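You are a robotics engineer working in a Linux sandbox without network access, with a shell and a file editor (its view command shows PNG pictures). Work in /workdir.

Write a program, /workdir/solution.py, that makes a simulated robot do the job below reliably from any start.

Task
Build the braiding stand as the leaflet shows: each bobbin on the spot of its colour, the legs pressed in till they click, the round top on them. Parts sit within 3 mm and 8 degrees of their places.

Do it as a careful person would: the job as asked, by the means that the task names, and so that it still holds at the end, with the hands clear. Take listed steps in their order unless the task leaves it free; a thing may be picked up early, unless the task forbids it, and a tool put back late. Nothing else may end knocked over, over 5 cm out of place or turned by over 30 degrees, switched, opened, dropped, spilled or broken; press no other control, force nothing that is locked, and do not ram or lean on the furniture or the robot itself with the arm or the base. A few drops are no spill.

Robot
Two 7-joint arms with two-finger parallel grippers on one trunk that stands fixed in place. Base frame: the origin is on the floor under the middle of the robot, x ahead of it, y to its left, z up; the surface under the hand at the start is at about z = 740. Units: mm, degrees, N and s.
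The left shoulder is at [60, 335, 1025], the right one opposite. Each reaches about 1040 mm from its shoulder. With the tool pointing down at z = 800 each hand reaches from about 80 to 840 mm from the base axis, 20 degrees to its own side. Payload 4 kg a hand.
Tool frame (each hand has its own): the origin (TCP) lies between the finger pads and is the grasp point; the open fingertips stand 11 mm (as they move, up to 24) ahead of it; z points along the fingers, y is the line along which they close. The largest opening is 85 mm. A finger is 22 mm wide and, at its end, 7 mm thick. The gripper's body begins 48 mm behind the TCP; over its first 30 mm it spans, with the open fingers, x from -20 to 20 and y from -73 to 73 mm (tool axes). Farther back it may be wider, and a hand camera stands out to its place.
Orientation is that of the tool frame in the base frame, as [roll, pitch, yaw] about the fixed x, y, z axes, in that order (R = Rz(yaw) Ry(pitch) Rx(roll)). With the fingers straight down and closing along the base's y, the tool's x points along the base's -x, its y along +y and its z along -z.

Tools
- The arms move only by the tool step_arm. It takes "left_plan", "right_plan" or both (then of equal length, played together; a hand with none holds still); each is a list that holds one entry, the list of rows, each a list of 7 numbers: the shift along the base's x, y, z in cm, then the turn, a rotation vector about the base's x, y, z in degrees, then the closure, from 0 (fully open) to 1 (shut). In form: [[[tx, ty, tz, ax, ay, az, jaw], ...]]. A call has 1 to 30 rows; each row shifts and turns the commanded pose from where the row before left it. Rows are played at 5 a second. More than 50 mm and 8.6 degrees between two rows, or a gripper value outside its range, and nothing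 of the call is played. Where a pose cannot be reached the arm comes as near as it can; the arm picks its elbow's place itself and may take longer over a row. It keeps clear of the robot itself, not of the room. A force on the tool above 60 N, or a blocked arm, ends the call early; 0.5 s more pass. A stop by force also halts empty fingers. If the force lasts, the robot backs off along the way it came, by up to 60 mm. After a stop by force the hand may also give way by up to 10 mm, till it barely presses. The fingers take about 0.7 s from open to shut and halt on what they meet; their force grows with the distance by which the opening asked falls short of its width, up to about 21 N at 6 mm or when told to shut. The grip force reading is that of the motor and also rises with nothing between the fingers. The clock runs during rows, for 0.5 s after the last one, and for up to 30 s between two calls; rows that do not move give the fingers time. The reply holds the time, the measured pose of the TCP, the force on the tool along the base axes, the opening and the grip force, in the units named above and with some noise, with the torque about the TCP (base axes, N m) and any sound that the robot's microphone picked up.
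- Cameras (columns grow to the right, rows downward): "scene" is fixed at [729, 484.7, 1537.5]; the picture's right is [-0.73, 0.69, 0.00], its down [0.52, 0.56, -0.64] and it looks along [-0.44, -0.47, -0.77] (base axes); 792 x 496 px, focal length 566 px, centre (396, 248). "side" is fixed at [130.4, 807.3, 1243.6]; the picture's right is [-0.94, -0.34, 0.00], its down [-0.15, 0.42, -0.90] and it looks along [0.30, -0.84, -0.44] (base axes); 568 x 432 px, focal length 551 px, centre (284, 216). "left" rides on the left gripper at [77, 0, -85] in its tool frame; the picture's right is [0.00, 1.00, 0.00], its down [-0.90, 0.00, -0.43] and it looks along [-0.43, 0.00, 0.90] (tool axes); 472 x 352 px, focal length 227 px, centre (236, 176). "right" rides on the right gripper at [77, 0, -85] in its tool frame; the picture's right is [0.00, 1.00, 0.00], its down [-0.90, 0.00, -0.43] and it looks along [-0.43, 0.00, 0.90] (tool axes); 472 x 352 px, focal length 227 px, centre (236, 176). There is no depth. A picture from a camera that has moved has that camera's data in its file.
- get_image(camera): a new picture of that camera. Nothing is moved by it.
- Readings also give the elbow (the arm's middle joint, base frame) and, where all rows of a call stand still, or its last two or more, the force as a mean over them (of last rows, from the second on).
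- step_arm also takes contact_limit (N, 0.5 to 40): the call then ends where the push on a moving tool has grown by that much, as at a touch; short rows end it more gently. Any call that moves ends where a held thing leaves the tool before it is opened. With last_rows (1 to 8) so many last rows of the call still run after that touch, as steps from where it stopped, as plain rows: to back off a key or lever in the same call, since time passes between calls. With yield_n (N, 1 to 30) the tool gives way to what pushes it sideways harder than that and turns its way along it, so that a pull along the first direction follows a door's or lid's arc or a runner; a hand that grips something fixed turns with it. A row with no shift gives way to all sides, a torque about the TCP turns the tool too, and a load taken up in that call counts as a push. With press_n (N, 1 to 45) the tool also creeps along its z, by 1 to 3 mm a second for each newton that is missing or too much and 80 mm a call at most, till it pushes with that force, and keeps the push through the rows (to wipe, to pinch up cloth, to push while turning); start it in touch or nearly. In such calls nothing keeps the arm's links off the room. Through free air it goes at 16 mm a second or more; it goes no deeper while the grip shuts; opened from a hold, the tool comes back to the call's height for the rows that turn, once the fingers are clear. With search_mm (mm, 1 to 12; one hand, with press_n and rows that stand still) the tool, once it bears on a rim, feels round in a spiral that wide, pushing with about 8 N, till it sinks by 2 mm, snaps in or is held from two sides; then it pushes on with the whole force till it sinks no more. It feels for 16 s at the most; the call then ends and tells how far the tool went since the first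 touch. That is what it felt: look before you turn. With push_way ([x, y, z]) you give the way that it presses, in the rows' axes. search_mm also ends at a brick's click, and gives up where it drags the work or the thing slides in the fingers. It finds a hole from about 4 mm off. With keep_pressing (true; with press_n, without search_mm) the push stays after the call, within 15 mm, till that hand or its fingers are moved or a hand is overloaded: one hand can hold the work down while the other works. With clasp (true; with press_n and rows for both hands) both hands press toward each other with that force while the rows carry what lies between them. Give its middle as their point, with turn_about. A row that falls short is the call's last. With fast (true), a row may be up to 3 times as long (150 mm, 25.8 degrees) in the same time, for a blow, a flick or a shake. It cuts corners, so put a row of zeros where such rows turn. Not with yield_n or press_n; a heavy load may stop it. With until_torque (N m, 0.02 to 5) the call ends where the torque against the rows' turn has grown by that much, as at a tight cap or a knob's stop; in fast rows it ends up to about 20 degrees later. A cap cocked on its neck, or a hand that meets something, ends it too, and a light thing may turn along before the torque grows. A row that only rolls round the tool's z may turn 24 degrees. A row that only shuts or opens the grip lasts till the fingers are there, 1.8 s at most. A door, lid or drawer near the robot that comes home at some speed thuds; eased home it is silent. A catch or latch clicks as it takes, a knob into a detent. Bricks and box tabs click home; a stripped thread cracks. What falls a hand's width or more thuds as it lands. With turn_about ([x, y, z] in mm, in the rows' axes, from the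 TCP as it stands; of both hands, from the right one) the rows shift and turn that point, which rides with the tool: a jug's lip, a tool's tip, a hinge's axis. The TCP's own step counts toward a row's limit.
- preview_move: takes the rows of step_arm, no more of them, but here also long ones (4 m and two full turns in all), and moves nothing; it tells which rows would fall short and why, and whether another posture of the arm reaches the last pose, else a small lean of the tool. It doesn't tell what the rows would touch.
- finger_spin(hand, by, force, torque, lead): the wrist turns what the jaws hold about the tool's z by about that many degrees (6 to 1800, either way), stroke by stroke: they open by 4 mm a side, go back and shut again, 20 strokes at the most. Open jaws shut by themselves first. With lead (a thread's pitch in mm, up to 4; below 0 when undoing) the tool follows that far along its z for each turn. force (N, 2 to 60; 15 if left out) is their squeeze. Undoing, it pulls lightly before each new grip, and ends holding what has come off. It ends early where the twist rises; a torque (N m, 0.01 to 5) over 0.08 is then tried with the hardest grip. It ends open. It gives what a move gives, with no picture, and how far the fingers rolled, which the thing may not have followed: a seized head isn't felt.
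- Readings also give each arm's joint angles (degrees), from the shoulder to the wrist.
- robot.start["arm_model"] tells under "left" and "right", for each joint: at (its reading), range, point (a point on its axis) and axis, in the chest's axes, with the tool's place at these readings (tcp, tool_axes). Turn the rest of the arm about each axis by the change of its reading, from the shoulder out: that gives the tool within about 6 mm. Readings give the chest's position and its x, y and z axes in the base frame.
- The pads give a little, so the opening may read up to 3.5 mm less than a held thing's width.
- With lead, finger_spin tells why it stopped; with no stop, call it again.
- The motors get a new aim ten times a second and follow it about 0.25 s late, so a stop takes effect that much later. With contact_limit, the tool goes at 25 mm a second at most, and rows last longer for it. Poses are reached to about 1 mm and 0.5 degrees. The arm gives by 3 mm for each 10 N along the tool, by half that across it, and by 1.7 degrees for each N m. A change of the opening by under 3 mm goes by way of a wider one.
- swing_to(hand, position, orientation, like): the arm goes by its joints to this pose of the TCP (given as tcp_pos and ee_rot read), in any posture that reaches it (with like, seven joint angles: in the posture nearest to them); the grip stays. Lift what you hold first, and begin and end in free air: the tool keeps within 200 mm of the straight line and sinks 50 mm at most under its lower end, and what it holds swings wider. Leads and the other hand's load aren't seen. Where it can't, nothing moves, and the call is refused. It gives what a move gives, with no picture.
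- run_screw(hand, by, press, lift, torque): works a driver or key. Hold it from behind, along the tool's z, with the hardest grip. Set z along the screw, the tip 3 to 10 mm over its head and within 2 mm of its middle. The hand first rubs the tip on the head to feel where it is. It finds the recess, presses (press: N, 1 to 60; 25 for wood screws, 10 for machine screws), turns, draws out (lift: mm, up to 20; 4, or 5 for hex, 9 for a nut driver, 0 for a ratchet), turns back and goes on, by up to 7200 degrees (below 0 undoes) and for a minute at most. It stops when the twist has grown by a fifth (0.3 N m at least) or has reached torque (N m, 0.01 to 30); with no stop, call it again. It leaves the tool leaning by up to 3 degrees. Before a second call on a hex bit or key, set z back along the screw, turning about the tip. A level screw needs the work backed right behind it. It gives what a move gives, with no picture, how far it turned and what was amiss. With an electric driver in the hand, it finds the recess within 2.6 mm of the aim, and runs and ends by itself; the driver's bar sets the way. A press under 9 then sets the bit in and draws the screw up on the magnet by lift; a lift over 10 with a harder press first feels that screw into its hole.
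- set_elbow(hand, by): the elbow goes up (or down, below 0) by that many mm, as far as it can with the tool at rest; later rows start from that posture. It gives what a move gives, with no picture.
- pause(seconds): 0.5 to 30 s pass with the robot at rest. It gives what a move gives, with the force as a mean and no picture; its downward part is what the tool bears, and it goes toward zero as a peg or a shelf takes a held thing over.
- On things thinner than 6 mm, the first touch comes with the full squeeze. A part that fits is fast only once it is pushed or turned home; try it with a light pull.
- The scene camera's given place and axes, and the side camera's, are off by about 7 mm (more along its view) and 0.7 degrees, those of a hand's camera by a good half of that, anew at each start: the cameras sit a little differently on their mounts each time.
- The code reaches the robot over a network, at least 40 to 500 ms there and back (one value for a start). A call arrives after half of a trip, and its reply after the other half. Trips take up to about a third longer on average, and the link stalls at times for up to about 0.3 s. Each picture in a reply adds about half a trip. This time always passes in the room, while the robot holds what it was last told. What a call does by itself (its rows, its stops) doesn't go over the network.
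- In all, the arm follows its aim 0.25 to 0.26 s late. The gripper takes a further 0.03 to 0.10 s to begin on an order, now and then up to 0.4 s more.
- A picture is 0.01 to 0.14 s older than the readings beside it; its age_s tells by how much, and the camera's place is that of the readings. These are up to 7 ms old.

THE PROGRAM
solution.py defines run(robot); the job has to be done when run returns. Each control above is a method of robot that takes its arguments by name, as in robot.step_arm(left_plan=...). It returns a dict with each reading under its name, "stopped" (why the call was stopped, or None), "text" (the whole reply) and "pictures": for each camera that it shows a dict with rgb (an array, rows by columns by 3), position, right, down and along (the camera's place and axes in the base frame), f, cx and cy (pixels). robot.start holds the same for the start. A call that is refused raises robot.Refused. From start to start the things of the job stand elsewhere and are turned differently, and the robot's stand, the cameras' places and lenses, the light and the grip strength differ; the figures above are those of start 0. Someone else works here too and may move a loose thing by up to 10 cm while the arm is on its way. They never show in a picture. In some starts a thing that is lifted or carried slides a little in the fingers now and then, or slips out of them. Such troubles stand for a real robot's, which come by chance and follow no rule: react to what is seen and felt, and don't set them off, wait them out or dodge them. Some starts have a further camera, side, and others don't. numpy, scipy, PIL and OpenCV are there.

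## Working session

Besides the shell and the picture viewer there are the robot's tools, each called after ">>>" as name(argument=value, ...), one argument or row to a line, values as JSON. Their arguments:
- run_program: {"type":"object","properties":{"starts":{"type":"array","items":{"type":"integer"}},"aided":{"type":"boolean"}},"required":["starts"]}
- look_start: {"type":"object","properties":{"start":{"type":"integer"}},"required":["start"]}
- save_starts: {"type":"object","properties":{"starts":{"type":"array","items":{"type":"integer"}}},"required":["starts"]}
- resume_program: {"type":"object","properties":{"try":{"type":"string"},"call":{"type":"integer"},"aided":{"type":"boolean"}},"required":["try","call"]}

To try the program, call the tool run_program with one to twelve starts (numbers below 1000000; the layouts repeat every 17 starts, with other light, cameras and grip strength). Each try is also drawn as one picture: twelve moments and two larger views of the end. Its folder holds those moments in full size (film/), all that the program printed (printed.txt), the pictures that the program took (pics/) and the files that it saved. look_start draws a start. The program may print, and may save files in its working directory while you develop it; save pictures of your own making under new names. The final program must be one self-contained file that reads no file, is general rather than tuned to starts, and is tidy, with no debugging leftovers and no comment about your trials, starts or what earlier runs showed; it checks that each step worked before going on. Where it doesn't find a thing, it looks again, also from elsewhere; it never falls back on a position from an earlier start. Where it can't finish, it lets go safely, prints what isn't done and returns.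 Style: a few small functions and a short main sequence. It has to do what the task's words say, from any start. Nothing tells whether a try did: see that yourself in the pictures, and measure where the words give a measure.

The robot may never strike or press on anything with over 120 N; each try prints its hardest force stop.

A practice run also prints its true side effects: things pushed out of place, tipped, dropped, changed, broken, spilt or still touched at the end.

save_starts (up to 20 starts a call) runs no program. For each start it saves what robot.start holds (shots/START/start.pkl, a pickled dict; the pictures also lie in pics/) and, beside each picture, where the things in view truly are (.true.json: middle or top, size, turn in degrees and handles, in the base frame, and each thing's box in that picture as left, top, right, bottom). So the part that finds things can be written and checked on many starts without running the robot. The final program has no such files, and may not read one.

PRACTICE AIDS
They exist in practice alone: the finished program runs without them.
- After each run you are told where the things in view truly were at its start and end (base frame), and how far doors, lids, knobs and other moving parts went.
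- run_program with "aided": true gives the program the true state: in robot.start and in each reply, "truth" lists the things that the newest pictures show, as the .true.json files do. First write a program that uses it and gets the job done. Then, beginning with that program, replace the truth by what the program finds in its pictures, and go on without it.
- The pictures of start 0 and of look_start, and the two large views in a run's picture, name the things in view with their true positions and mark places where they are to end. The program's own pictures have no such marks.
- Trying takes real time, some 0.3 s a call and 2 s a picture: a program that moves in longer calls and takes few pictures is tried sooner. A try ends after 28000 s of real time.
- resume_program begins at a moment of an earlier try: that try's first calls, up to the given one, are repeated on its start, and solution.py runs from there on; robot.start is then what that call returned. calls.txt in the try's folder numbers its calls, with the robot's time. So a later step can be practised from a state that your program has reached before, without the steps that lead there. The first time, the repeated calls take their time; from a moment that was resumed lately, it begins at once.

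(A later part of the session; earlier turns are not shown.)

```bash
cd /workdir; ls; cat mk.sh; wc -l dev/[a-g]_*.py; cat dev/a_geometry.py dev/b_shapes.py
```

```text
dev
mk.sh
old
pics
runs
shots
solution.py
start0
tmp
#!/bin/bash
cd /workdir; cat dev/[a-h]_*.py > solution.py; [ "$1" = final ] || cat dev/hook.py >> solution.py; [ "$1" = drop ] && cat dev/drops.py >> solution.py; python -c "import solution" && wc -l solution.py
  102 dev/a_geometry.py
  117 dev/b_shapes.py
  197 dev/c_vision.py
   18 dev/d_hand.py
  241 dev/e_scene.py
  176 dev/f_arm.py
  407 dev/g_job.py
 1258 total
"""Builds the braiding stand: counterweight, four bobbins, four legs, round top.

Units are mm, degrees and N. Poses are 4 x 4 matrices in the base frame. Things are found by
fitting their shapes to the pictures of the hand cameras, which are calibrated on the stand's base.
"""
from contextlib import suppress
from dataclasses import dataclass, field, replace
from functools import cache, cached_property
from itertools import product

import cv2
import numpy as np
from numpy.linalg import inv, norm
from scipy.spatial.transform import Rotation

UP = np.array([0.0, 0.0, 1.0])
TABLE_Z = 740.0


class Trouble(Exception):
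    """A step could not be done."""


# ---------------------------------------------------------------- geometry

def unit(v):
    return v / np.maximum(norm(v, axis=-1, keepdims=True), 1e-9)


def pose(at=(0, 0, 0), turn=(0, 0, 0)):
    """The pose with this position and this rotation vector; rows of them give a stack of poses."""
    T = np.zeros((*np.broadcast_shapes(np.shape(at), np.shape(turn))[:-1], 4, 4))
    T[..., :3, :3] = Rotation.from_rotvec(turn, degrees=True).as_matrix()
    T[..., :3, 3], T[..., 3, 3] = at, 1
    return T


def apply(T, points):
    return np.asarray(points) @ T[:3, :3].T + T[:3, 3]


def spun(T, degrees):
    """T turned about its own z."""
    return T @ pose(turn=UP * degrees)


def raised(T, height):
    return pose(UP * height) @ T


def moved(T, shift=(0, 0, 0), turn=(0, 0, 0), about=(0, 0, 0)):
    """T shifted, and turned about one of its own points; both in the base's axes."""
    pivot = apply(T, about)
    return pose(pivot + shift, turn) @ pose(-pivot) @ T


def difference(A, B):
    """The shift and the rotation vector that lead from A to B."""
    turn = Rotation.from_matrix(B[:3, :3] @ A[:3, :3].T).as_rotvec(degrees=True)
    return B[:3, 3] - A[:3, 3], turn


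def pointing(axis, at=(0, 0, 0)):
    """A pose with its z along the axis and its y level."""
    return pose(at, UP * np.degrees(np.arctan2(axis[1], axis[0]))) @ pose(turn=(0, angle(axis, UP), 0))


def heading(T):
    return np.degrees(np.arctan2(T[1, 0], T[0, 0]))


def angle(a, b):
    return np.degrees(np.arccos(np.clip(unit(np.asarray(a)) @ unit(np.asarray(b)), -1, 1)))


def upright(T):
    return T[2, 2] > 0.9


def circle(radius, count, height=0.0):
    a = np.linspace(0, 2 * np.pi, count, endpoint=False)
    return np.c_[radius * np.cos(a), radius * np.sin(a), np.full(count, height)]


def grid(*axes):
    return np.stack(np.meshgrid(*axes, indexing="ij"), -1).reshape(-1, len(axes)).astype(float)


def box(low, high, step=1e6):
    """The corners of a box; with a step, points that fill it."""
    return grid(*[np.linspace(a, b, int(np.ceil((b - a) / step)) + 1) for a, b in zip(low, high)])


def draw_heights(canvas, blocks, to_pixels):
    """Paints the hull of each block of points with the height of its top, the highest last."""
    for block in sorted(blocks, key=lambda points: points[:, 2].max()):
        hull = cv2.convexHull(np.clip(to_pixels(block), -3000, 3000).round().astype(np.int32))
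        cv2.fillConvexPoly(canvas, hull, float(block[:, 2].max()))
    return canvas


DOWN = pose(turn=(0, 180, 0))


# ---------------------------------------------------------------- shapes

@dataclass(eq=False)
class Shape:
    """What a thing looks like, in its own frame: origin in the middle of its foot, z up."""
    profile: list = ()      # (height, radius) of a turned thing
    rings: list = ()        # round edges: (x, y, height, radius)
    lines: list = ()        # straight edges: (from, to)
    paint: list = ()        # (colour, points on the surface)
    bare: list = ()         # likewise, for bare faces that tell it from things of its colour
    blocks: list = ()       # sets of points whose hulls hold the thing
    symmetry: float = 360   # it looks the same when turned by this much
    detail: float = 2       # points on a round edge for each mm of its radius

    @cached_property
    def hull(self):
        return np.vstack(self.blocks)

    @cached_property
    def middle(self):
        return UP * self.hull[:, 2].max() / 2

    @cached_property
    def fixed_edges(self):
        pieces = [line(a, b) for a, b in self.lines]
        for *centre, radius in self.rings:
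            spokes = circle(1, int(np.clip(self.detail * radius, 14, 72)))
            pieces.append(np.c_[centre + radius * spokes, np.cross(UP, spokes)])
        return np.vstack(pieces)

    def outline(self, eye):
        """Points on the edges that are seen from the eye, and the edges' directions there."""
        pieces = [self.fixed_edges]
        for (low, radius), (high, upper_radius) in zip(self.profile, self.profile[1:]):
            if radius == upper_radius and high - low > 4 and norm(eye[:2]) > 1.2 * radius:
                aside = np.arccos(radius / norm(eye[:2]))
                for a in np.arctan2(eye[1], eye[0]) + np.array([-aside, aside]):
                    x, y = radius * np.cos(a), radius * np.sin(a)
                    pieces.append(line((x, y, low + 1), (x, y, high - 1)))
        edges = np.vstack(pieces)
        edges = edges[self.shows(edges[:, :3], eye)]
        return edges[:, :3], edges[:, 3:]

    def shows(self, points, eye, room=-0.05):
        """Which of the points the thing doesn't hide itself; with room, by a clear angle."""
        if not self.profile:
            return np.ones(len(points), bool)
        steps = np.geomspace(1.5, 60, 18)
        ray = points[:, None] + unit(eye - points)[:, None] * steps[:, None]
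        radius = np.interp(ray[..., 2], *np.transpose(self.profile), left=-9, right=-9)
        return (np.hypot(ray[..., 0], ray[..., 1]) > radius + room * np.minimum(steps, 4)).all(1)


def line(a, b):
    """Points along a straight edge, with its direction."""
    way = np.subtract(b, a, dtype=float)
    points = np.linspace(a, b, int(np.clip(norm(way) / 3, 2, 32)))
    return np.c_[points, np.tile(unit(way), (len(points), 1))]


def rectangle(low, high):
    """The edges of a rectangle that has two of them along y."""
    corners = [low, (low[0], high[1], low[2]), high, (high[0], low[1], high[2])]
    return list(zip(corners, corners[1:] + corners[:1]))


def skin(radius, *heights):
    return np.vstack([circle(radius, 16, height) for height in heights])


def rims(*rings):
    return [(0, 0, height, radius) for height, radius in rings]


def bobbin_shape(colour):
    half = [(0, 16), (2, 18), (7, 18), (9, 15.8)]
    profile = half + [(38 - height, radius) for height, radius in half[::-1]]
    return Shape(profile=profile, rings=rims(*profile, (0, 5.8), (38, 5.8)),
                 paint=[(colour, skin(15.8, 12, 17, 21, 26))], bare=[("wood", skin(11.5, 0, 38))],
                 blocks=[skin(18, 0, 38)], symmetry=0)


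WEIGHT = Shape(profile=[(0, 12.7), (1.3, 14), (28, 14), (31, 4.5), (36, 4.5), (38, 8), (47, 8), (48, 7)],
               rings=rims((1.3, 14), (28, 14), (38, 8), (48, 7.2)),
               paint=[("yellow", np.vstack([skin(14, 4, 13, 22), skin(11, 29), skin(8, 42)]))],
               blocks=[skin(14, 0, 30), skin(8, 30, 48)], symmetry=0)
LEG = Shape(profile=[(0, 6), (14, 6), (14.01, 9), (193, 9), (194, 8), (194.01, 5), (199, 5), (204, 2.8)],
            rings=rims((14, 9), (24.5, 9), (193, 9), (194, 5), (204, 2.8)),
            paint=[("yellow", skin(9, 17, 21)), ("wood", skin(9, 60, 120, 180))],
            blocks=[skin(9, low, low + 34) for low in range(0, 204, 34)], symmetry=0, detail=5)

BASE_TOP, PEG_TOP = 20, 42
SPOTS = {"red": (-70, 0), "green": (0, 70), "yellow": (70, 0), "blue": (0, -70)}
HOLES = list(product((-42, 42), repeat=2))
BASE = Shape(rings=[(*at, BASE_TOP, 21.5) for at in SPOTS.values()]
             + [(*at, BASE_TOP, 6.8) for at in HOLES] + rims((BASE_TOP, 15.3)),
             lines=rectangle((-94, -94, BASE_TOP), (94, 94, BASE_TOP)),
             paint=[(colour, circle(19, 12, BASE_TOP) + (*at, 0)) for colour, at in SPOTS.items()],
             blocks=[box((-95, -95, 0), (95, 95, BASE_TOP))]
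             + [skin(4, BASE_TOP, PEG_TOP) + (*at, 0) for at in SPOTS.values()])
TOP = Shape(profile=[(0, 75), (18, 75)],
            rings=rims((0, 75), (18, 74), (18, 22.8)) + [(*at, 18, 3) for at in HOLES],
            paint=[("wood", np.vstack([circle(35, 8, 18), circle(68, 16, 18)]))],
            blocks=[skin(76, 0, 18)], symmetry=90)

MAT_TOP, BOARD_HALF = 12, np.array([155, 360])
RACK = [(x, y, 18) for y in (200, 260) for x in (20, 90)]
BOARD = Shape(lines=rectangle((-151, -356, MAT_TOP), (151, 356, MAT_TOP))
              + rectangle((0, 175, 32), (110, 285, 32)),
              paint=[("mat", grid([-140, -60, 140], np.linspace(-345, 345, 10), [MAT_TOP]))],
              blocks=[box((*-BOARD_HALF, 0), (*BOARD_HALF, MAT_TOP)), box((0, 175, 0), (110, 285, 32))]
              + [box((-10, y - 6, 0), (140, y + 6, 24)) for y in (-293, -197)])
LEAFLET = Shape(lines=rectangle((0, -210, 0), (135, 210, 265)),
                paint=[("white", grid([3], np.linspace(-200, 200, 20), [6]))],
                blocks=[box((0.51 * low, -210, low), (195, 210, low + 19)) for low in range(0, 265, 19)])
```

```bash
cd /workdir; cat dev/c_vision.py dev/d_hand.py
```

```text
# ---------------------------------------------------------------- pictures

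COLOURS = {"red": [(-25, 18, 0.5, 1)], "yellow": [(30, 65, 0.5, 1)], "green": [(75, 165, 0.3, 1)],
           "blue": [(212, 270, 0.3, 1)], "wood": [(28, 100, 0.08, 0.45), (28, 44, 0.45, 0.7)],
           "mat": [(160, 225, 0.07, 0.4)], "white": [(-60, 300, 0, 0.17)]}      # ranges of hue and saturation


@dataclass
class Lens:
    """A camera's errors: where it sits in its given frame, and its colour cast."""
    mount: np.ndarray = field(default_factory=pose)
    cast: np.ndarray = field(default_factory=lambda: np.ones(3))


class View:
    """A hand camera's picture; hand holds the blocks of the hand that took it."""

    def __init__(self, picture, lens, hand):
        self.rgb = picture["rgb"].astype(np.float32)
        self.image = cv2.GaussianBlur(self.rgb, (0, 0), 0.7)
        self.focus, self.centre = picture["f"], np.array([picture["cx"], picture["cy"]]) - 0.5
        axes = Rotation.from_matrix(np.transpose([picture[k] for k in ("right", "down", "along")]))
        self.given = pose(picture["position"], axes.as_rotvec(degrees=True))
        self.lens, self.hand = lens, hand
        self.prepare([])

    def prepare(self, blocks):
        """Sorts the pixels by colour, and notes up to which height the hand or the blocks hide things."""
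        blank = np.zeros(self.image.shape[:2], np.float32)
        cover = draw_heights(blank.copy(), blocks, self.project)
        cover[draw_heights(blank, self.hand, self.project) > 0] = np.inf
        self.cover = cv2.dilate(cover, np.ones((3, 3)))
        hue, saturation, _ = cv2.split(cv2.cvtColor(np.float32(self.rgb / self.lens.cast), cv2.COLOR_RGB2HSV))
        hue = (hue + 60) % 360 - 60
        self.coloured = {name: np.any([(hue >= h0) & (hue < h1) & (saturation >= s0) & (saturation <= s1)
                                       for h0, h1, s0, s1 in ranges], 0) for name, ranges in COLOURS.items()}

    @cached_property
    def edge_distance(self):
        """For eight directions, each pixel's distance from the nearest edge of that direction."""
        slopes = [cv2.Sobel(32 * np.sqrt(self.image), -1, *order) for order in ((1, 0), (0, 1))]
        strongest = np.hypot(*slopes).argmax(2)[..., None]
        dx, dy = [np.take_along_axis(slope, strongest, 2)[..., 0] for slope in slopes]
        edge = cv2.Canny(np.int16(dx), np.int16(dy), 30, 55, L2gradient=True) > 0
        way = np.arctan2(dy, dx) * 8 / np.pi
        return np.array([cv2.distanceTransform(np.uint8(~edge | (abs((way - k + 4) % 8 - 4) > 1)),
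                                               cv2.DIST_L2, 3) for k in range(8)])

    @property
    def eye(self):
        return apply(self.given, self.lens.mount[:3, 3])

    def project(self, points):
        camera = self.given @ self.lens.mount
        local = (points - camera[:3, 3]) @ camera[:3, :3]
        return self.focus * local[..., :2] / np.maximum(local[..., 2:], 1.0) + self.centre

    def pixels(self, points):
        """Rows and columns of the points, and which of them are in sight."""
        u, v = np.moveaxis(self.project(points).round().astype(int), -1, 0)
        rows, columns = self.cover.shape
        inside = (u > 2) & (u < columns - 3) & (v > 2) & (v < rows - 3)
        at = v * inside, u * inside
        return at, inside & (points[..., 2] > self.cover[at] - 4)

    def across(self, points, directions):
        """Unit vectors in the picture that are square to these edges."""
        along = unit(self.project(points + 0.1 * directions) - self.project(points))
        return along[:, ::-1] * (1, -1)


def match_edges(view, shape, T, reach):
    """For the shape's edge points: the point, the picture's edge within reach (px), its normal."""
    points, directions = shape.outline(apply(inv(T), view.eye))
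    seen = view.pixels(apply(T, points))[1]
    points, directions = points[seen], directions[seen]
    if not len(points):
        return points, np.zeros((0, 2)), np.zeros((0, 2))
    start = view.project(apply(T, points))
    normal = view.across(apply(T, points), directions @ T[:3, :3].T)
    steps = np.arange(-reach - 1.25, reach + 1.3, 0.5)
    strips = (start[:, None] + steps[:, None] * normal[:, None]).astype(np.float32)
    colours = cv2.remap(view.image, strips, None, cv2.INTER_CUBIC, borderMode=cv2.BORDER_REPLICATE)
    contrast = norm(colours[:, 3:] - colours[:, :-3], axis=2)
    before, here, after = contrast[:, :-2], contrast[:, 1:-1], contrast[:, 2:]
    offsets = steps[1:-4] + 0.75
    merit = here * (here >= np.maximum(np.maximum(before, after), 7)) * np.exp(-(offsets / reach) ** 2)
    best = np.arange(len(points)), merit.argmax(1)
    fine = 0.25 * (before - after)[best] / np.minimum((before + after - 2 * here)[best], -1e-3)
    found = merit[best] > 0
    return points[found], (start + (offsets[best[1]] + fine)[:, None] * normal)[found], normal[found]


def misses(views, matches, T):
    """How far (px) the shape's edges at pose T are from the edges matched to them."""
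    return np.concatenate([((view.project(apply(T, points)) - edge) * normal).sum(1)
                           for view, (points, edge, normal) in zip(views, matches)])


def solve(residuals, count, scale):
    """Robust least squares for parameters that are each expected to lie within about 1."""
    x = np.zeros(count)
    for _ in range(6):
        r = residuals(x)
        J = np.transpose([residuals(x + step) - r for step in 1e-3 * np.eye(count)]) / 1e-3
        weighted = J.T / (1 + (r / scale) ** 2) / (1.5 + scale) ** 2
        x -= np.linalg.solve(weighted @ J + np.eye(count), weighted @ r + x)
    return x


def fit(shape, T, views, spread, axes=np.eye(3), reaches=(4, 2.5, 1.5)):
    """The pose near T that suits the pictures best.

    spread tells how far it may shift (mm) along and turn (degrees) about each of the axes.
    """
    def varied(x):
        step = x * spread
        return moved(T, axes @ step[:3], axes @ step[3:], shape.middle)

    best = T
    for reach in reaches:
        matches = [match_edges(view, shape, best, reach) for view in views]
        best = varied(solve(lambda x: misses(views, matches, varied(x)), 6, reach / 3))
    return best


def calibrate(lens, views, bases):
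    """Sets the lens's mount so that all views show one base; gives that base's pose."""
    first = bases[0]

    def varied(x):
        step = x * (4, 4, 6, 0.5, 0.5, 0.5, 8, 8, 8, 0.3, 0.3, 2)
        lens.mount = pose(step[:3], step[3:6])
        return moved(first, step[6:9], step[9:])

    for reach in (2.5, 2, 1.5):
        matches = [match_edges(view, BASE, base, reach) for view, base in zip(views, bases)]
        bases = [varied(solve(lambda x: misses(views, matches, varied(x)), 12, reach / 3))] * len(views)
    return bases[0]


def colour_cast(views, base):
    """The camera's tint, from the red, green and blue spots, which add up to a known near-grey."""
    spots = [apply(base, circle(14, 8, BASE_TOP) + (*SPOTS[colour], 0)) for colour in ("red", "green", "blue")]
    total = sum(np.median(np.vstack([view.image[view.pixels(spot)[0]] for view in views]), 0)
                for spot in spots) / (1.05, 1, 1.08)
    return total / total.mean()


def likeness(shape, T, views, shifts=np.zeros((1, 3)), slack=0.0):
    """For each shift of T, how well the pictures show the shape's edges and paint there: 0 to 1."""
    edges, paint, bare = np.zeros((3, 2, len(shifts)))
    for view in views:
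        eye = apply(inv(T), view.eye)
        points, directions = (array[::2 if slack else 1] for array in shape.outline(eye))
        normal = view.across(apply(T, points), directions @ T[:3, :3].T)
        way = np.round(np.arctan2(normal[:, 1], normal[:, 0]) * 8 / np.pi).astype(int) % 8
        at, seen = view.pixels(apply(T, points) + shifts[:, None])
        tolerance = 1 + (slack + 0.6) * view.focus / norm(eye - shape.middle)
        near = np.clip(1.5 - view.edge_distance[(way, *at)] / tolerance, 0, 1)
        edges += (near * seen).sum(1), seen.sum(1)
        for tally, faces in ((paint, shape.paint), (bare, shape.bare)):
            for colour, points in faces:
                at, seen = view.pixels(apply(T, points[shape.shows(points, eye, 0.35)]) + shifts[:, None])
                tally += (view.coloured[colour][at] & seen).sum(1), seen.sum(1)
    return edges[0] / (edges[1] + 10) * np.sqrt((paint[0] + 0.5) / (paint[1] + 1) * (bare[0] + 2) / (bare[1] + 2))


def search(shape, views, guesses, extent, step, spread, axes=np.eye(3)):
    """The best pose within the extent (mm along the axes) of any of the guesses, and its likeness."""
    shifts = box(np.negative(extent), extent, step) @ axes.T
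    scores = [likeness(shape, T, views, shifts, step / 2) for T in guesses]
    ranked = sorted(zip(scores, guesses), key=lambda pair: -pair[0].max())
    fits = [fit(shape, moved(T, shifts[score.argmax()]), views, spread, axes) for score, T in ranked[:5]]
    return max(((T, likeness(shape, T, views)[0]) for T in fits), key=lambda pair: pair[1])


def steady(near, far, margin=0.08):
    """Of two fits, the near one, unless the far one is clearly better."""
    return far if far[1] > near[1] + margin else near


def patches(colour, views, places, count=7):
    """Those of the places at which the pictures agree best on this colour."""
    votes, voters = np.zeros((2, len(places)))
    for view in views:
        at, seen = view.pixels(places)
        votes += seen * np.sqrt(cv2.blur(np.float32(view.coloured[colour]), (11, 11)).clip(0)[at])
        voters += seen
    votes /= voters + 1
    found = []
    while len(found) < count and votes.max() > 0.05:
        found.append(places[votes.argmax()])
        votes[norm(places - found[-1], axis=1) < 30] = 0
    return found


# ---------------------------------------------------------------- the hand and the arm

def hand_boxes(width):
    """The boxes (low and high corner, tool frame) that hold a hand opened this wide."""
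    tip = np.interp(width, (0, 36, 51, 70, 85), (24, 22, 20, 16, 11))
    finger = [((-11, 0, tip - 14), (11, 9, tip)), ((-11, 0, tip - 37), (11, 13, tip - 14)),
              ((-18, 0, -48), (18, 32, tip - 37))]
    fingers = [np.sort(np.add(corners, (0, width / 2, 0)) * (1, side, 1), 0)
               for corners in finger for side in (1, -1)]
    return fingers + [((-20, -70, -90), (20, 70, -48)), ((-56, -20, -125), (100, 20, -80)),
                      ((-45, -48, -175), (82, 48, -122)), ((-40, -40, -360), (40, 40, -88))]


@cache
def hand_points(width):
    return np.vstack([box(low, high, 14 if low[2] > -50 else 21) for low, high in hand_boxes(width)])
```

```bash
cd /workdir; cat dev/e_scene.py
```

```text
# ---------------------------------------------------------------- what stands where

FLAT, FREE = (8, 8, 2, 0.1, 0.1, 3), (6, 6, 5, 8, 8, 8)     # how far a fit may move a thing
GLIMPSED, SEEN, SURE, PLAIN = 0.2, 0.3, 0.45, 0.57          # grades of likeness
LEANS = (0, 15, -15, 25, -25, 35, -35, 45, -45, 55, -55, 75, -75, 90, -90)


@dataclass(eq=False)
class Grasp:
    """A way to hold a part."""
    pose: np.ndarray        # of the tool, in the part's frame
    width: float            # between the pads
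    opening: float          # of the fingers as they come and go
    cost: float


def grasps(width, heights, leans=LEANS, offsets=(0,), rolls=(0,)):
    """Grasps at these heights on a part's axis; the tool leans to the axis, or rolls to take the part's ends."""
    return [Grasp(pose((0, offset, height), (roll, lean, 0)) @ DOWN @ pose(UP * -depth), width, width + spare,
                  depth / 4 + abs(height - heights[0]) / 6 + (abs(lean) + abs(roll)) / 10 - spare / 2)
            for height, lean, offset, roll, depth, spare in product(heights, leans, offsets, rolls, (10, 16, 24), (14, 8))
            if depth < 24 or 30 < lean < 60]


@dataclass
class Kind:
    """How a part is handled."""
    entry: float            # how far it goes into or onto its place
    held: float             # the height at which it is mostly held
    grasps: list


WEIGHT_KIND = Kind(8, 24, grasps(28, (24, 20)) + grasps(48, [24], [0], rolls=(90, -90)))
BOBBIN_KIND = Kind(22, 16, grasps(36, (16, 19, 22, 28)) + grasps(38, [19], [0], rolls=(90, -90)))
LEG_KIND = Kind(14, 160, grasps(18, (160, 175)) + grasps(18, (100, 75, 125, 50, 30), (90, -90)))
TOP_KIND = Kind(10, 9, grasps(55, (2, 14), (0, 12, -12), (47.5, -47.5)))


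@dataclass(eq=False)
class Thing:
    name: str
    shape: Shape
    kind: Kind = None
    seat: np.ndarray = None     # where it is to end, in the frame of the stand's base
    pose: np.ndarray = None     # where it last was
    lost: bool = True           # it has to be looked for
    clicked: bool = False
    done: bool = False

    @property
    def middle(self):
        return apply(self.pose, self.shape.middle)

    def variants(self):
        """Other poses that look much like the thing's own."""
        if self.shape is BASE:
            return [spun(self.pose, turn) for turn in range(-6, 7, 2)]
        if self.shape is TOP:
            return [spun(self.pose, turn) for turn in range(-45, 45, 3)]
        tilts = np.array([1, 2, 3]) * (1.5 if self.shape is LEG else 10)
        return [moved(self.pose, turn=tilt * self.pose[:3, :3] @ way, about=self.shape.middle)
                for tilt in tilts for way in circle(1, 8)]


class Relief:
    """The heights of what stands on the table."""

    def __init__(self, blocks, floor):
        heights = draw_heights(np.zeros((1000, 700), np.float32), blocks, self.cells)
        self.heights = {0: np.maximum(heights, np.float32(floor))}

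    @staticmethod
    def cells(points):
        return np.clip((points[..., :2] + (300, 1000)) / 2, 0, (699, 999))

    def under(self, points, margin=0):
        """The greatest height within the margin of each point."""
        if margin not in self.heights:
            disc = cv2.getStructuringElement(cv2.MORPH_ELLIPSE, (margin + 1, margin + 1))
            self.heights[margin] = cv2.dilate(self.heights[0], disc)
        column, row = np.moveaxis(self.cells(points).round().astype(int), -1, 0)
        return self.heights[margin][row, column]

    def bridge(self, place, way, along):
        """The slope, and the height at the place, of a rod that comes to rest over these distances from it."""
        slopes = np.linspace(-0.7, 0.7, 41).round(3)
        levels = (self.under(place + along[:, None] * way, 2) - slopes[:, None] * along).max(1)
        lowest = np.argmin(levels + slopes * along.mean())
        return slopes[lowest], levels[lowest]

    def overlap(self, poses, body, margin):
        """How deep the body's points reach into the relief at each of the poses."""
        points = body @ poses[:, :3, :3].transpose(0, 2, 1) + poses[:, None, :3, 3]
        return (self.under(points, margin) - points[..., 2]).max(1)


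class Scene:
    def __init__(self):
        self.base, self.board = Thing("base", BASE), Thing("board", BOARD)
        self.leaflet = Thing("leaflet", LEAFLET)
        self.weight = Thing("counterweight", WEIGHT, WEIGHT_KIND, pose(UP * 12))
        self.bobbins = [Thing(f"{colour} bobbin", bobbin_shape(colour), BOBBIN_KIND, pose((*at, BASE_TOP)))
                        for colour, at in SPOTS.items()]
        self.legs = [Thing(f"leg {n}", LEG, LEG_KIND) for n in range(1, 5)]
        self.top = Thing("round top", TOP, TOP_KIND, pose(UP * 200))
        self.things = [self.base, self.board, self.leaflet, self.top, *self.legs, *self.bobbins, self.weight]

    @property
    def parts(self):
        """In the leaflet's order."""
        return [self.weight, *self.bobbins, *self.legs, self.top]

    def to_do(self):
        return [part for part in self.parts if not part.done]

    def place_of(self, part):
        return self.base.pose @ part.seat

    def blocks(self, *without):
        return [apply(thing.pose, block) for thing in self.things
                if thing.pose is not None and thing not in without for block in thing.shape.blocks]

    def relief(self, *without, least=0):
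        """As long as the tall things aren't found, they are taken to stand everywhere."""
        if self.board.lost or self.leaflet.lost:
            return Relief([], TABLE_Z + 275)
        return Relief(self.blocks(*without), self.board.pose[2, 3] + least)

    def move(self, thing, T):
        """Notes where a thing is; what has been built goes with the base."""
        thing.pose, thing.lost = T, False
        for part in self.parts:
            if part.done:
                part.pose = self.place_of(part)

    def prepare(self, views, thing):
        blocks = self.blocks(thing, self.board)
        for view in views:
            view.prepare(blocks)

    def confirm(self, thing, views):
        """Looks for a thing where it was thought to be, and tells whether it is there."""
        self.prepare(views, thing)
        T, score = self.refine(thing, views)
        thing.lost = score < SEEN
        if not thing.lost:
            self.move(thing, T)
        return not thing.lost

    def refine(self, thing, views):
        """The pose near the thing's own that suits the pictures, and its likeness."""
        shape, T = thing.shape, thing.pose
        if shape is BASE:
            return steady(search(shape, views, [T], (0, 0, 0), 3, (2, 2, 0.5, 0.05, 0.05, 1)),
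                          search(shape, views, thing.variants(), (12, 12, 0), 3, FLAT))
        others = search(shape, views, thing.variants(), (9, 9, 6), 3, FREE)
        return others if shape is TOP else steady(search(shape, views, [T], (9, 9, 6), 3, FREE), others)

    def find(self, thing, views):
        """The thing's likeliest pose anywhere in the pictures, and its likeness."""
        self.prepare(views, thing)
        others, best = self.relief(thing, self.top), (None, 0)

        def has_room(T):
            middle = apply(T, thing.shape.middle)
            return not thing.kind or others.under(middle) < middle[2] + 6

        for guesses, extent, step in self.hunches(thing, views):
            guesses = list(filter(has_room, guesses))
            if guesses:
                T, score = search(thing.shape, views, guesses, (*extent, 0), step, FREE if thing.kind else FLAT)
                if score > best[1] and has_room(T):
                    best = T, score
            if best[1] > PLAIN:
                break
        if thing.kind and best[1]:
            best = self.refine(replace(thing, pose=best[0]), views)
        return (self.top_end_up(thing, best[0]), best[1]) if thing in self.bobbins and best[1] else best

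    def hunches(self, thing, views):
        """Poses at which to seek a thing, the likeliest kind first; how far round them; in which steps."""
        places = box((150, -650, TABLE_Z + 28), (850, 650, TABLE_Z + 28), 5)
        if thing is self.base:
            yield [pose((*place[:2], TABLE_Z + MAT_TOP), UP * turn) @ pose((70, 0, 0))
                   for place in patches("red", views, places) for turn in range(0, 360, 6)], (18, 18), 6
        elif thing is self.board:
            yield [spun(raised(self.base.pose, -MAT_TOP), turn) for turn in range(-35, 36, 5)], (140, 140), 12
        elif thing is self.leaflet:
            yield [pose((680, 0, TABLE_Z), UP * turn) for turn in range(-35, 36, 5)], (220, 300), 16
        elif thing is self.top:
            yield [self.place_of(thing)], (20, 20), 4
            yield [raised(self.board.pose, height) for height in (24, MAT_TOP, 0)], (225, 450), 9
        else:
            tilts = np.vstack([circle(0, 1), circle(6, 8), circle(12, 16)])
            yield [self.board.pose @ pose(hole, tilt) for hole in RACK for tilt in tilts if thing in self.legs], (4, 4), 4
            yield [] if thing.seat is None else [self.place_of(thing)], (12, 12), 4
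            for higher in (0, 20, 42):
                yield self.rests(thing, views, places + higher * UP), (12, 12), 4

    def rests(self, part, views, places):
        """The ways in which a small part can stand, lie or lean at those places where its colour shows."""
        colour, painted = part.shape.paint[0]
        (radius, _, length), height = part.shape.hull.max(0), painted[:, 2].mean()
        ground, props = self.relief(*self.parts, self.leaflet), self.relief(part, self.top, self.leaflet, *self.legs)
        poses = []
        for place in patches(colour, views, places[self.relief(part, self.top).under(places) < places[:, 2] + 6]):
            levels = np.unique(ground.under(place + circle(15, 6)))
            poses += [pose((*place[:2], level)) for level in levels]
            for way in circle(1, 72 if part.shape is LEG else 18):
                leaning = props.bridge(place, way, np.linspace(0, length, 40) - height)
                for slope, level in {leaning, *((0, level) for level in levels)}:
                    axis = unit(way + slope * UP)
                    poses.append(pointing(axis, (*place[:2], level + radius * np.hypot(1, slope)) - height * axis))
        return poses

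    def top_end_up(self, bobbin, T):
        """A bobbin's ends look alike. Its top is the upper end, else as before, else away from the board."""
        middle = bobbin.shape.middle
        outward = self.board.pose[:3, :3] @ (apply(inv(self.board.pose) @ T, middle) / (*BOARD_HALF, np.inf)) ** 9
        top = unit(outward) if bobbin.pose is None else bobbin.pose[:3, 2]
        return T if T[:3, 2] @ (top + 2 * UP) > 0 else moved(T, turn=180 * T[:3, 1], about=middle)

    def settled(self, part):
        """The part's pose with its y level; made upright or level, and set on the ground, if it nearly is."""
        height, axis = part.kind.held, part.pose[:3, 2]
        held = apply(part.pose, UP * height)
        if angle(axis, UP) < 10:
            axis = UP
        elif abs(axis[2]) < 0.05:
            axis = unit(axis * (1, 1, 0))
        T = pointing(axis, held - height * axis)
        gap = self.relief(*self.parts).under(held) - apply(T, part.shape.hull)[:, 2].min()
        return raised(T, gap) if abs(gap) < 5 else T

    def in_place(self, part):
        """Whether the part is seen down in its seat, which leaves it less play than is allowed."""
        off, doubt = inv(self.place_of(part)) @ part.pose, max(part.kind.entry / 2, 5)
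        shift = apply(off, part.shape.middle) - part.shape.middle
        return norm(shift[:2]) < doubt and abs(shift[2]) < doubt and angle(off[:3, 2], UP) < 1.5 * doubt
```

```bash
cd /workdir; cat dev/f_arm.py
```

```text
# ---------------------------------------------------------------- moving an arm

def posture(side, poses):
    """The wrist's distance from the shoulder, its bend and its roll, with the elbow up."""
    y, z, at = np.moveaxis(poses[..., :3, 1:], -1, 0)
    span = at - 310 * z - (60, 335 * side, 1025)
    reach, way = norm(span, axis=-1, keepdims=True), unit(span)
    along = (421 ** 2 - 314 ** 2 + reach ** 2) / (2 * reach)
    elbow = along * way + np.sqrt(np.maximum(421 ** 2 - along ** 2, 0)) * unit(UP - way[..., 2:] * way)
    forearm = unit(span - elbow)
    hinge = np.cross(forearm, z)
    roll = np.arctan2((np.cross(y, hinge) * z).sum(-1), -(y * hinge).sum(-1))
    return reach[..., 0], np.degrees(np.arccos((forearm * z).sum(-1))), np.degrees(roll)


def range_used(side, poses):
    """For each limit of the arm: 0 in an easy posture, 1 at the limit."""
    reach, bend, roll = posture(side, poses)
    return np.array([(reach - 640) / 80, (360 - reach) / 90, (bend - 95) / 17, (50 - bend) / 32,
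                     (abs(roll) - 110) / 45]).clip(0)


def strain(side, poses):
    used = range_used(side, poses)
    return np.where(used.max(0) < 1, 2 * (used ** 2).sum(0), np.inf)


def between(A, B, twist=0.0, step=40, detour=0.0):
    """Even steps from A to B, which roll the tool the way round that comes nearest to twist."""
    swing = unit(np.cross(A[:3, 2], B[:3, 2])) * angle(A[:3, 2], B[:3, 2])
    roll = heading(inv(moved(A, turn=swing)) @ B)
    roll += 360 * round((twist - roll) / 360)
    shift = B[:3, 3] - A[:3, 3]
    t = np.linspace(0, 1, int(max(norm(shift) + detour, 5 * np.hypot(norm(swing), roll)) / step) + 2)[:, None]
    return pose(A[:3, 3] + t * shift, t * swing) @ pose(-A[:3, 3]) @ A @ pose(turn=t * roll * UP)


class Arm:
    def __init__(self, robot, name, scene):
        self.robot, self.name, self.scene = robot, name, scene
        self.side = 1 if name == "left" else -1
        self.reading, self.lens = robot.start, Lens()
        self.opening = 85
        self.load = self.origin = None      # the part in the hand, and where it was taken from
        self.grasp = self.grip = None       # how it is held, and its pose in the tool frame

    def read(self, name):
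        return self.reading[f"{self.name}_{name}"]

    @property
    def pose(self):
        turn = Rotation.from_euler("xyz", self.read("ee_rot"), degrees=True)
        return pose(self.read("tcp_pos"), turn.as_rotvec(degrees=True))

    @property
    def roll(self):
        return self.side * self.read("joint angles")[6]

    def call(self, control, **arguments):
        try:
            reply = getattr(self.robot, control)(**arguments)
        except self.robot.Refused as refusal:
            raise Trouble(f"{control} was refused: {refusal}") from refusal
        if self.load and self.load.shape is LEG and "snap" in reply["text"]:
            self.load.clicked = True
        return reply

    def plan(self, path):
        """The path as the rows of a call."""
        steps = [difference(A, B) for A, B in zip(path, path[1:])]
        rows = [[*(shift / 10).tolist(), *turn.tolist(), 1 - self.opening / 85] for shift, turn in steps]
        return {f"{self.name}_plan": [rows]}

    def play(self, path, **options):
        """Moves along the path, and tells whether a touch ended the move."""
        path = [path[0], *(T for A, B in zip(path, path[1:]) for T in between(A, B)[1:]), path[-1]]
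        for first in range(0, len(path) - 1, 30):
            self.reading = self.call("step_arm", **self.plan(path[first:first + 31]), **options)
            self.check_load()
            if self.reading["stopped"] and not options:
                raise Trouble(self.reading["stopped"])
            if self.reading["stopped"]:
                return True
        return False

    def check_load(self):
        part = self.load
        if part:
            part.pose = self.pose @ self.grip
            if "left the tool" in self.reading["text"] or self.read("gripper_width") < self.grasp.width - 7:
                part.lost, self.load = True, None
                raise Trouble(f"the {part.name} slipped out of the fingers")

    def go(self, T, **options):
        return self.play(between(self.pose, T), **options)

    def set_opening(self, width):
        self.opening = min(width, 85)
        self.play([self.pose] * 4)

    def press(self, force, **options):
        self.play([self.pose] * 6, press_n=force, push_way=[0, 0, -1], **options)

    def body(self):
        """Points of the hand and of what it holds, in the tool frame."""
        points = hand_points(self.read("gripper_width"))
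        return np.vstack([points, apply(self.grip, self.load.shape.hull)]) if self.load else points

    def route(self, goal, start=None):
        """Paths up, across and down to the goal that are clear of all things, straight or round a corner."""
        start, roll = (self.pose, self.roll) if start is None else (start, posture(self.side, start)[2])
        relief, body = self.scene.relief(self.load, least=MAT_TOP if self.load else 50), self.body()
        a, b, best = start[:2, 3], goal[:2, 3], (np.inf, None)
        aside = np.vstack([circle(110, 8), circle(220, 8)])[:, :2]
        for corner in [a, *(centre + shift for centre in (a, (a + b) / 2, b) for shift in aside)]:
            marks = np.cumsum([0, norm(corner - a), norm(b - corner)])
            if marks[2] < best[0]:
                path = between(start, goal, posture(self.side, goal)[2] - roll, 12, marks[2] - norm(b - a))
                along = np.linspace(0, marks[2], len(path))
                path[:, :2, 3] = np.transpose([np.interp(along, marks, c) for c in zip(a, corner, b)])
                needed = path[:, 2, 3] + relief.overlap(path, body, 14) + (30 if self.load else 20)
                needed = np.maximum(needed, path[:, 2, 3] - 2 * bool(self.load) * np.minimum(along, along[::-1]))
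                path[:, 2, 3] = (needed - (abs(along - along[:, None]) - 25).clip(0)).max(1)
                cost = self.toil(np.array([start, *path, goal])) * (1.12 if marks[1] else 1)
                if cost < best[0]:
                    best = cost, np.split(path, [np.searchsorted(along, marks[1])])
        first, second = best[1]
        pieces = [[start, [*first, *second][0]], [*first[::3], second[0]], [*second[:-1:3], second[-1]], [second[-1], goal]]
        return [piece for piece in pieces if np.abs(piece[-1] - piece[0]).max() > 0.01]

    def toil(self, path):
        """A path's length, and more for nearing the arm's limits, or for carrying high or off the mat."""
        steps = norm(np.diff(path[:, :3, 3], axis=0), axis=1)
        if self.load:
            at = apply(inv(self.scene.board.pose), (path[1:] @ self.grip)[:, :3, 3])
            steps *= 1 + at[:, 2].clip(0) / 60 + (abs(at[:, :2]) - BOARD_HALF + 45).clip(0).sum(1) / 20
        return steps.sum() * (1 + 4 * norm((range_used(self.side, path).max(1) - 0.8).clip(0)))

    def travel(self, goal):
        for path in self.route(goal):
            self.play([self.pose, *path[1:]])

    def park(self):
        """Goes high up to its own side; there it unwinds its shoulder if that has twisted."""
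        roll, place = np.clip(self.roll, -110, 110), pose((450, 560 * self.side, 1110)) @ DOWN
        if norm(self.pose[:3, 3] - place[:3, 3]) > 10:
            self.travel(spun(place, roll - posture(self.side, place)[2]))
        if self.twisted():
            with suppress(Trouble):
                self.reading = self.call("swing_to", hand=self.name, position=self.read("tcp_pos"),
                                         orientation=self.read("ee_rot"),
                                         like=[-30, 20, 0, 75, 0, 85, float(self.side * roll)])

    def twisted(self):
        return abs(self.read("joint angles")[2]) > 60

    def can_reach(self, goal, via=None):
        pieces = self.route(goal) if via is None else self.route(via) + self.route(goal, via)
        path = np.vstack([[self.pose], *(piece[1:] for piece in pieces), [goal]])
        path = path[np.linspace(0, len(path) - 1, min(len(path), 31)).round().astype(int)]
        return "short" not in self.call("preview_move", **self.plan(path))["text"]

    def aimed(self, target, distance, way, roll):
        """The pose, with the tool along way and this roll, whose camera sees the target from that far."""
        T = pointing(way)
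        for _ in range(3):
            T[:3, 3] = target - T[:3, :3] @ (distance * np.array([-0.2, 0, 0.98]) + (77, 0, -85))
            T = spun(T, roll - posture(self.side, T)[2])
        return T

    def look(self):
        picture = self.call("get_image", camera=self.name)["pictures"][self.name]
        boxes = hand_boxes(self.read("gripper_width"))[:7]
        return View(picture, self.lens, [apply(self.pose, box(*corners)) for corners in boxes])
```

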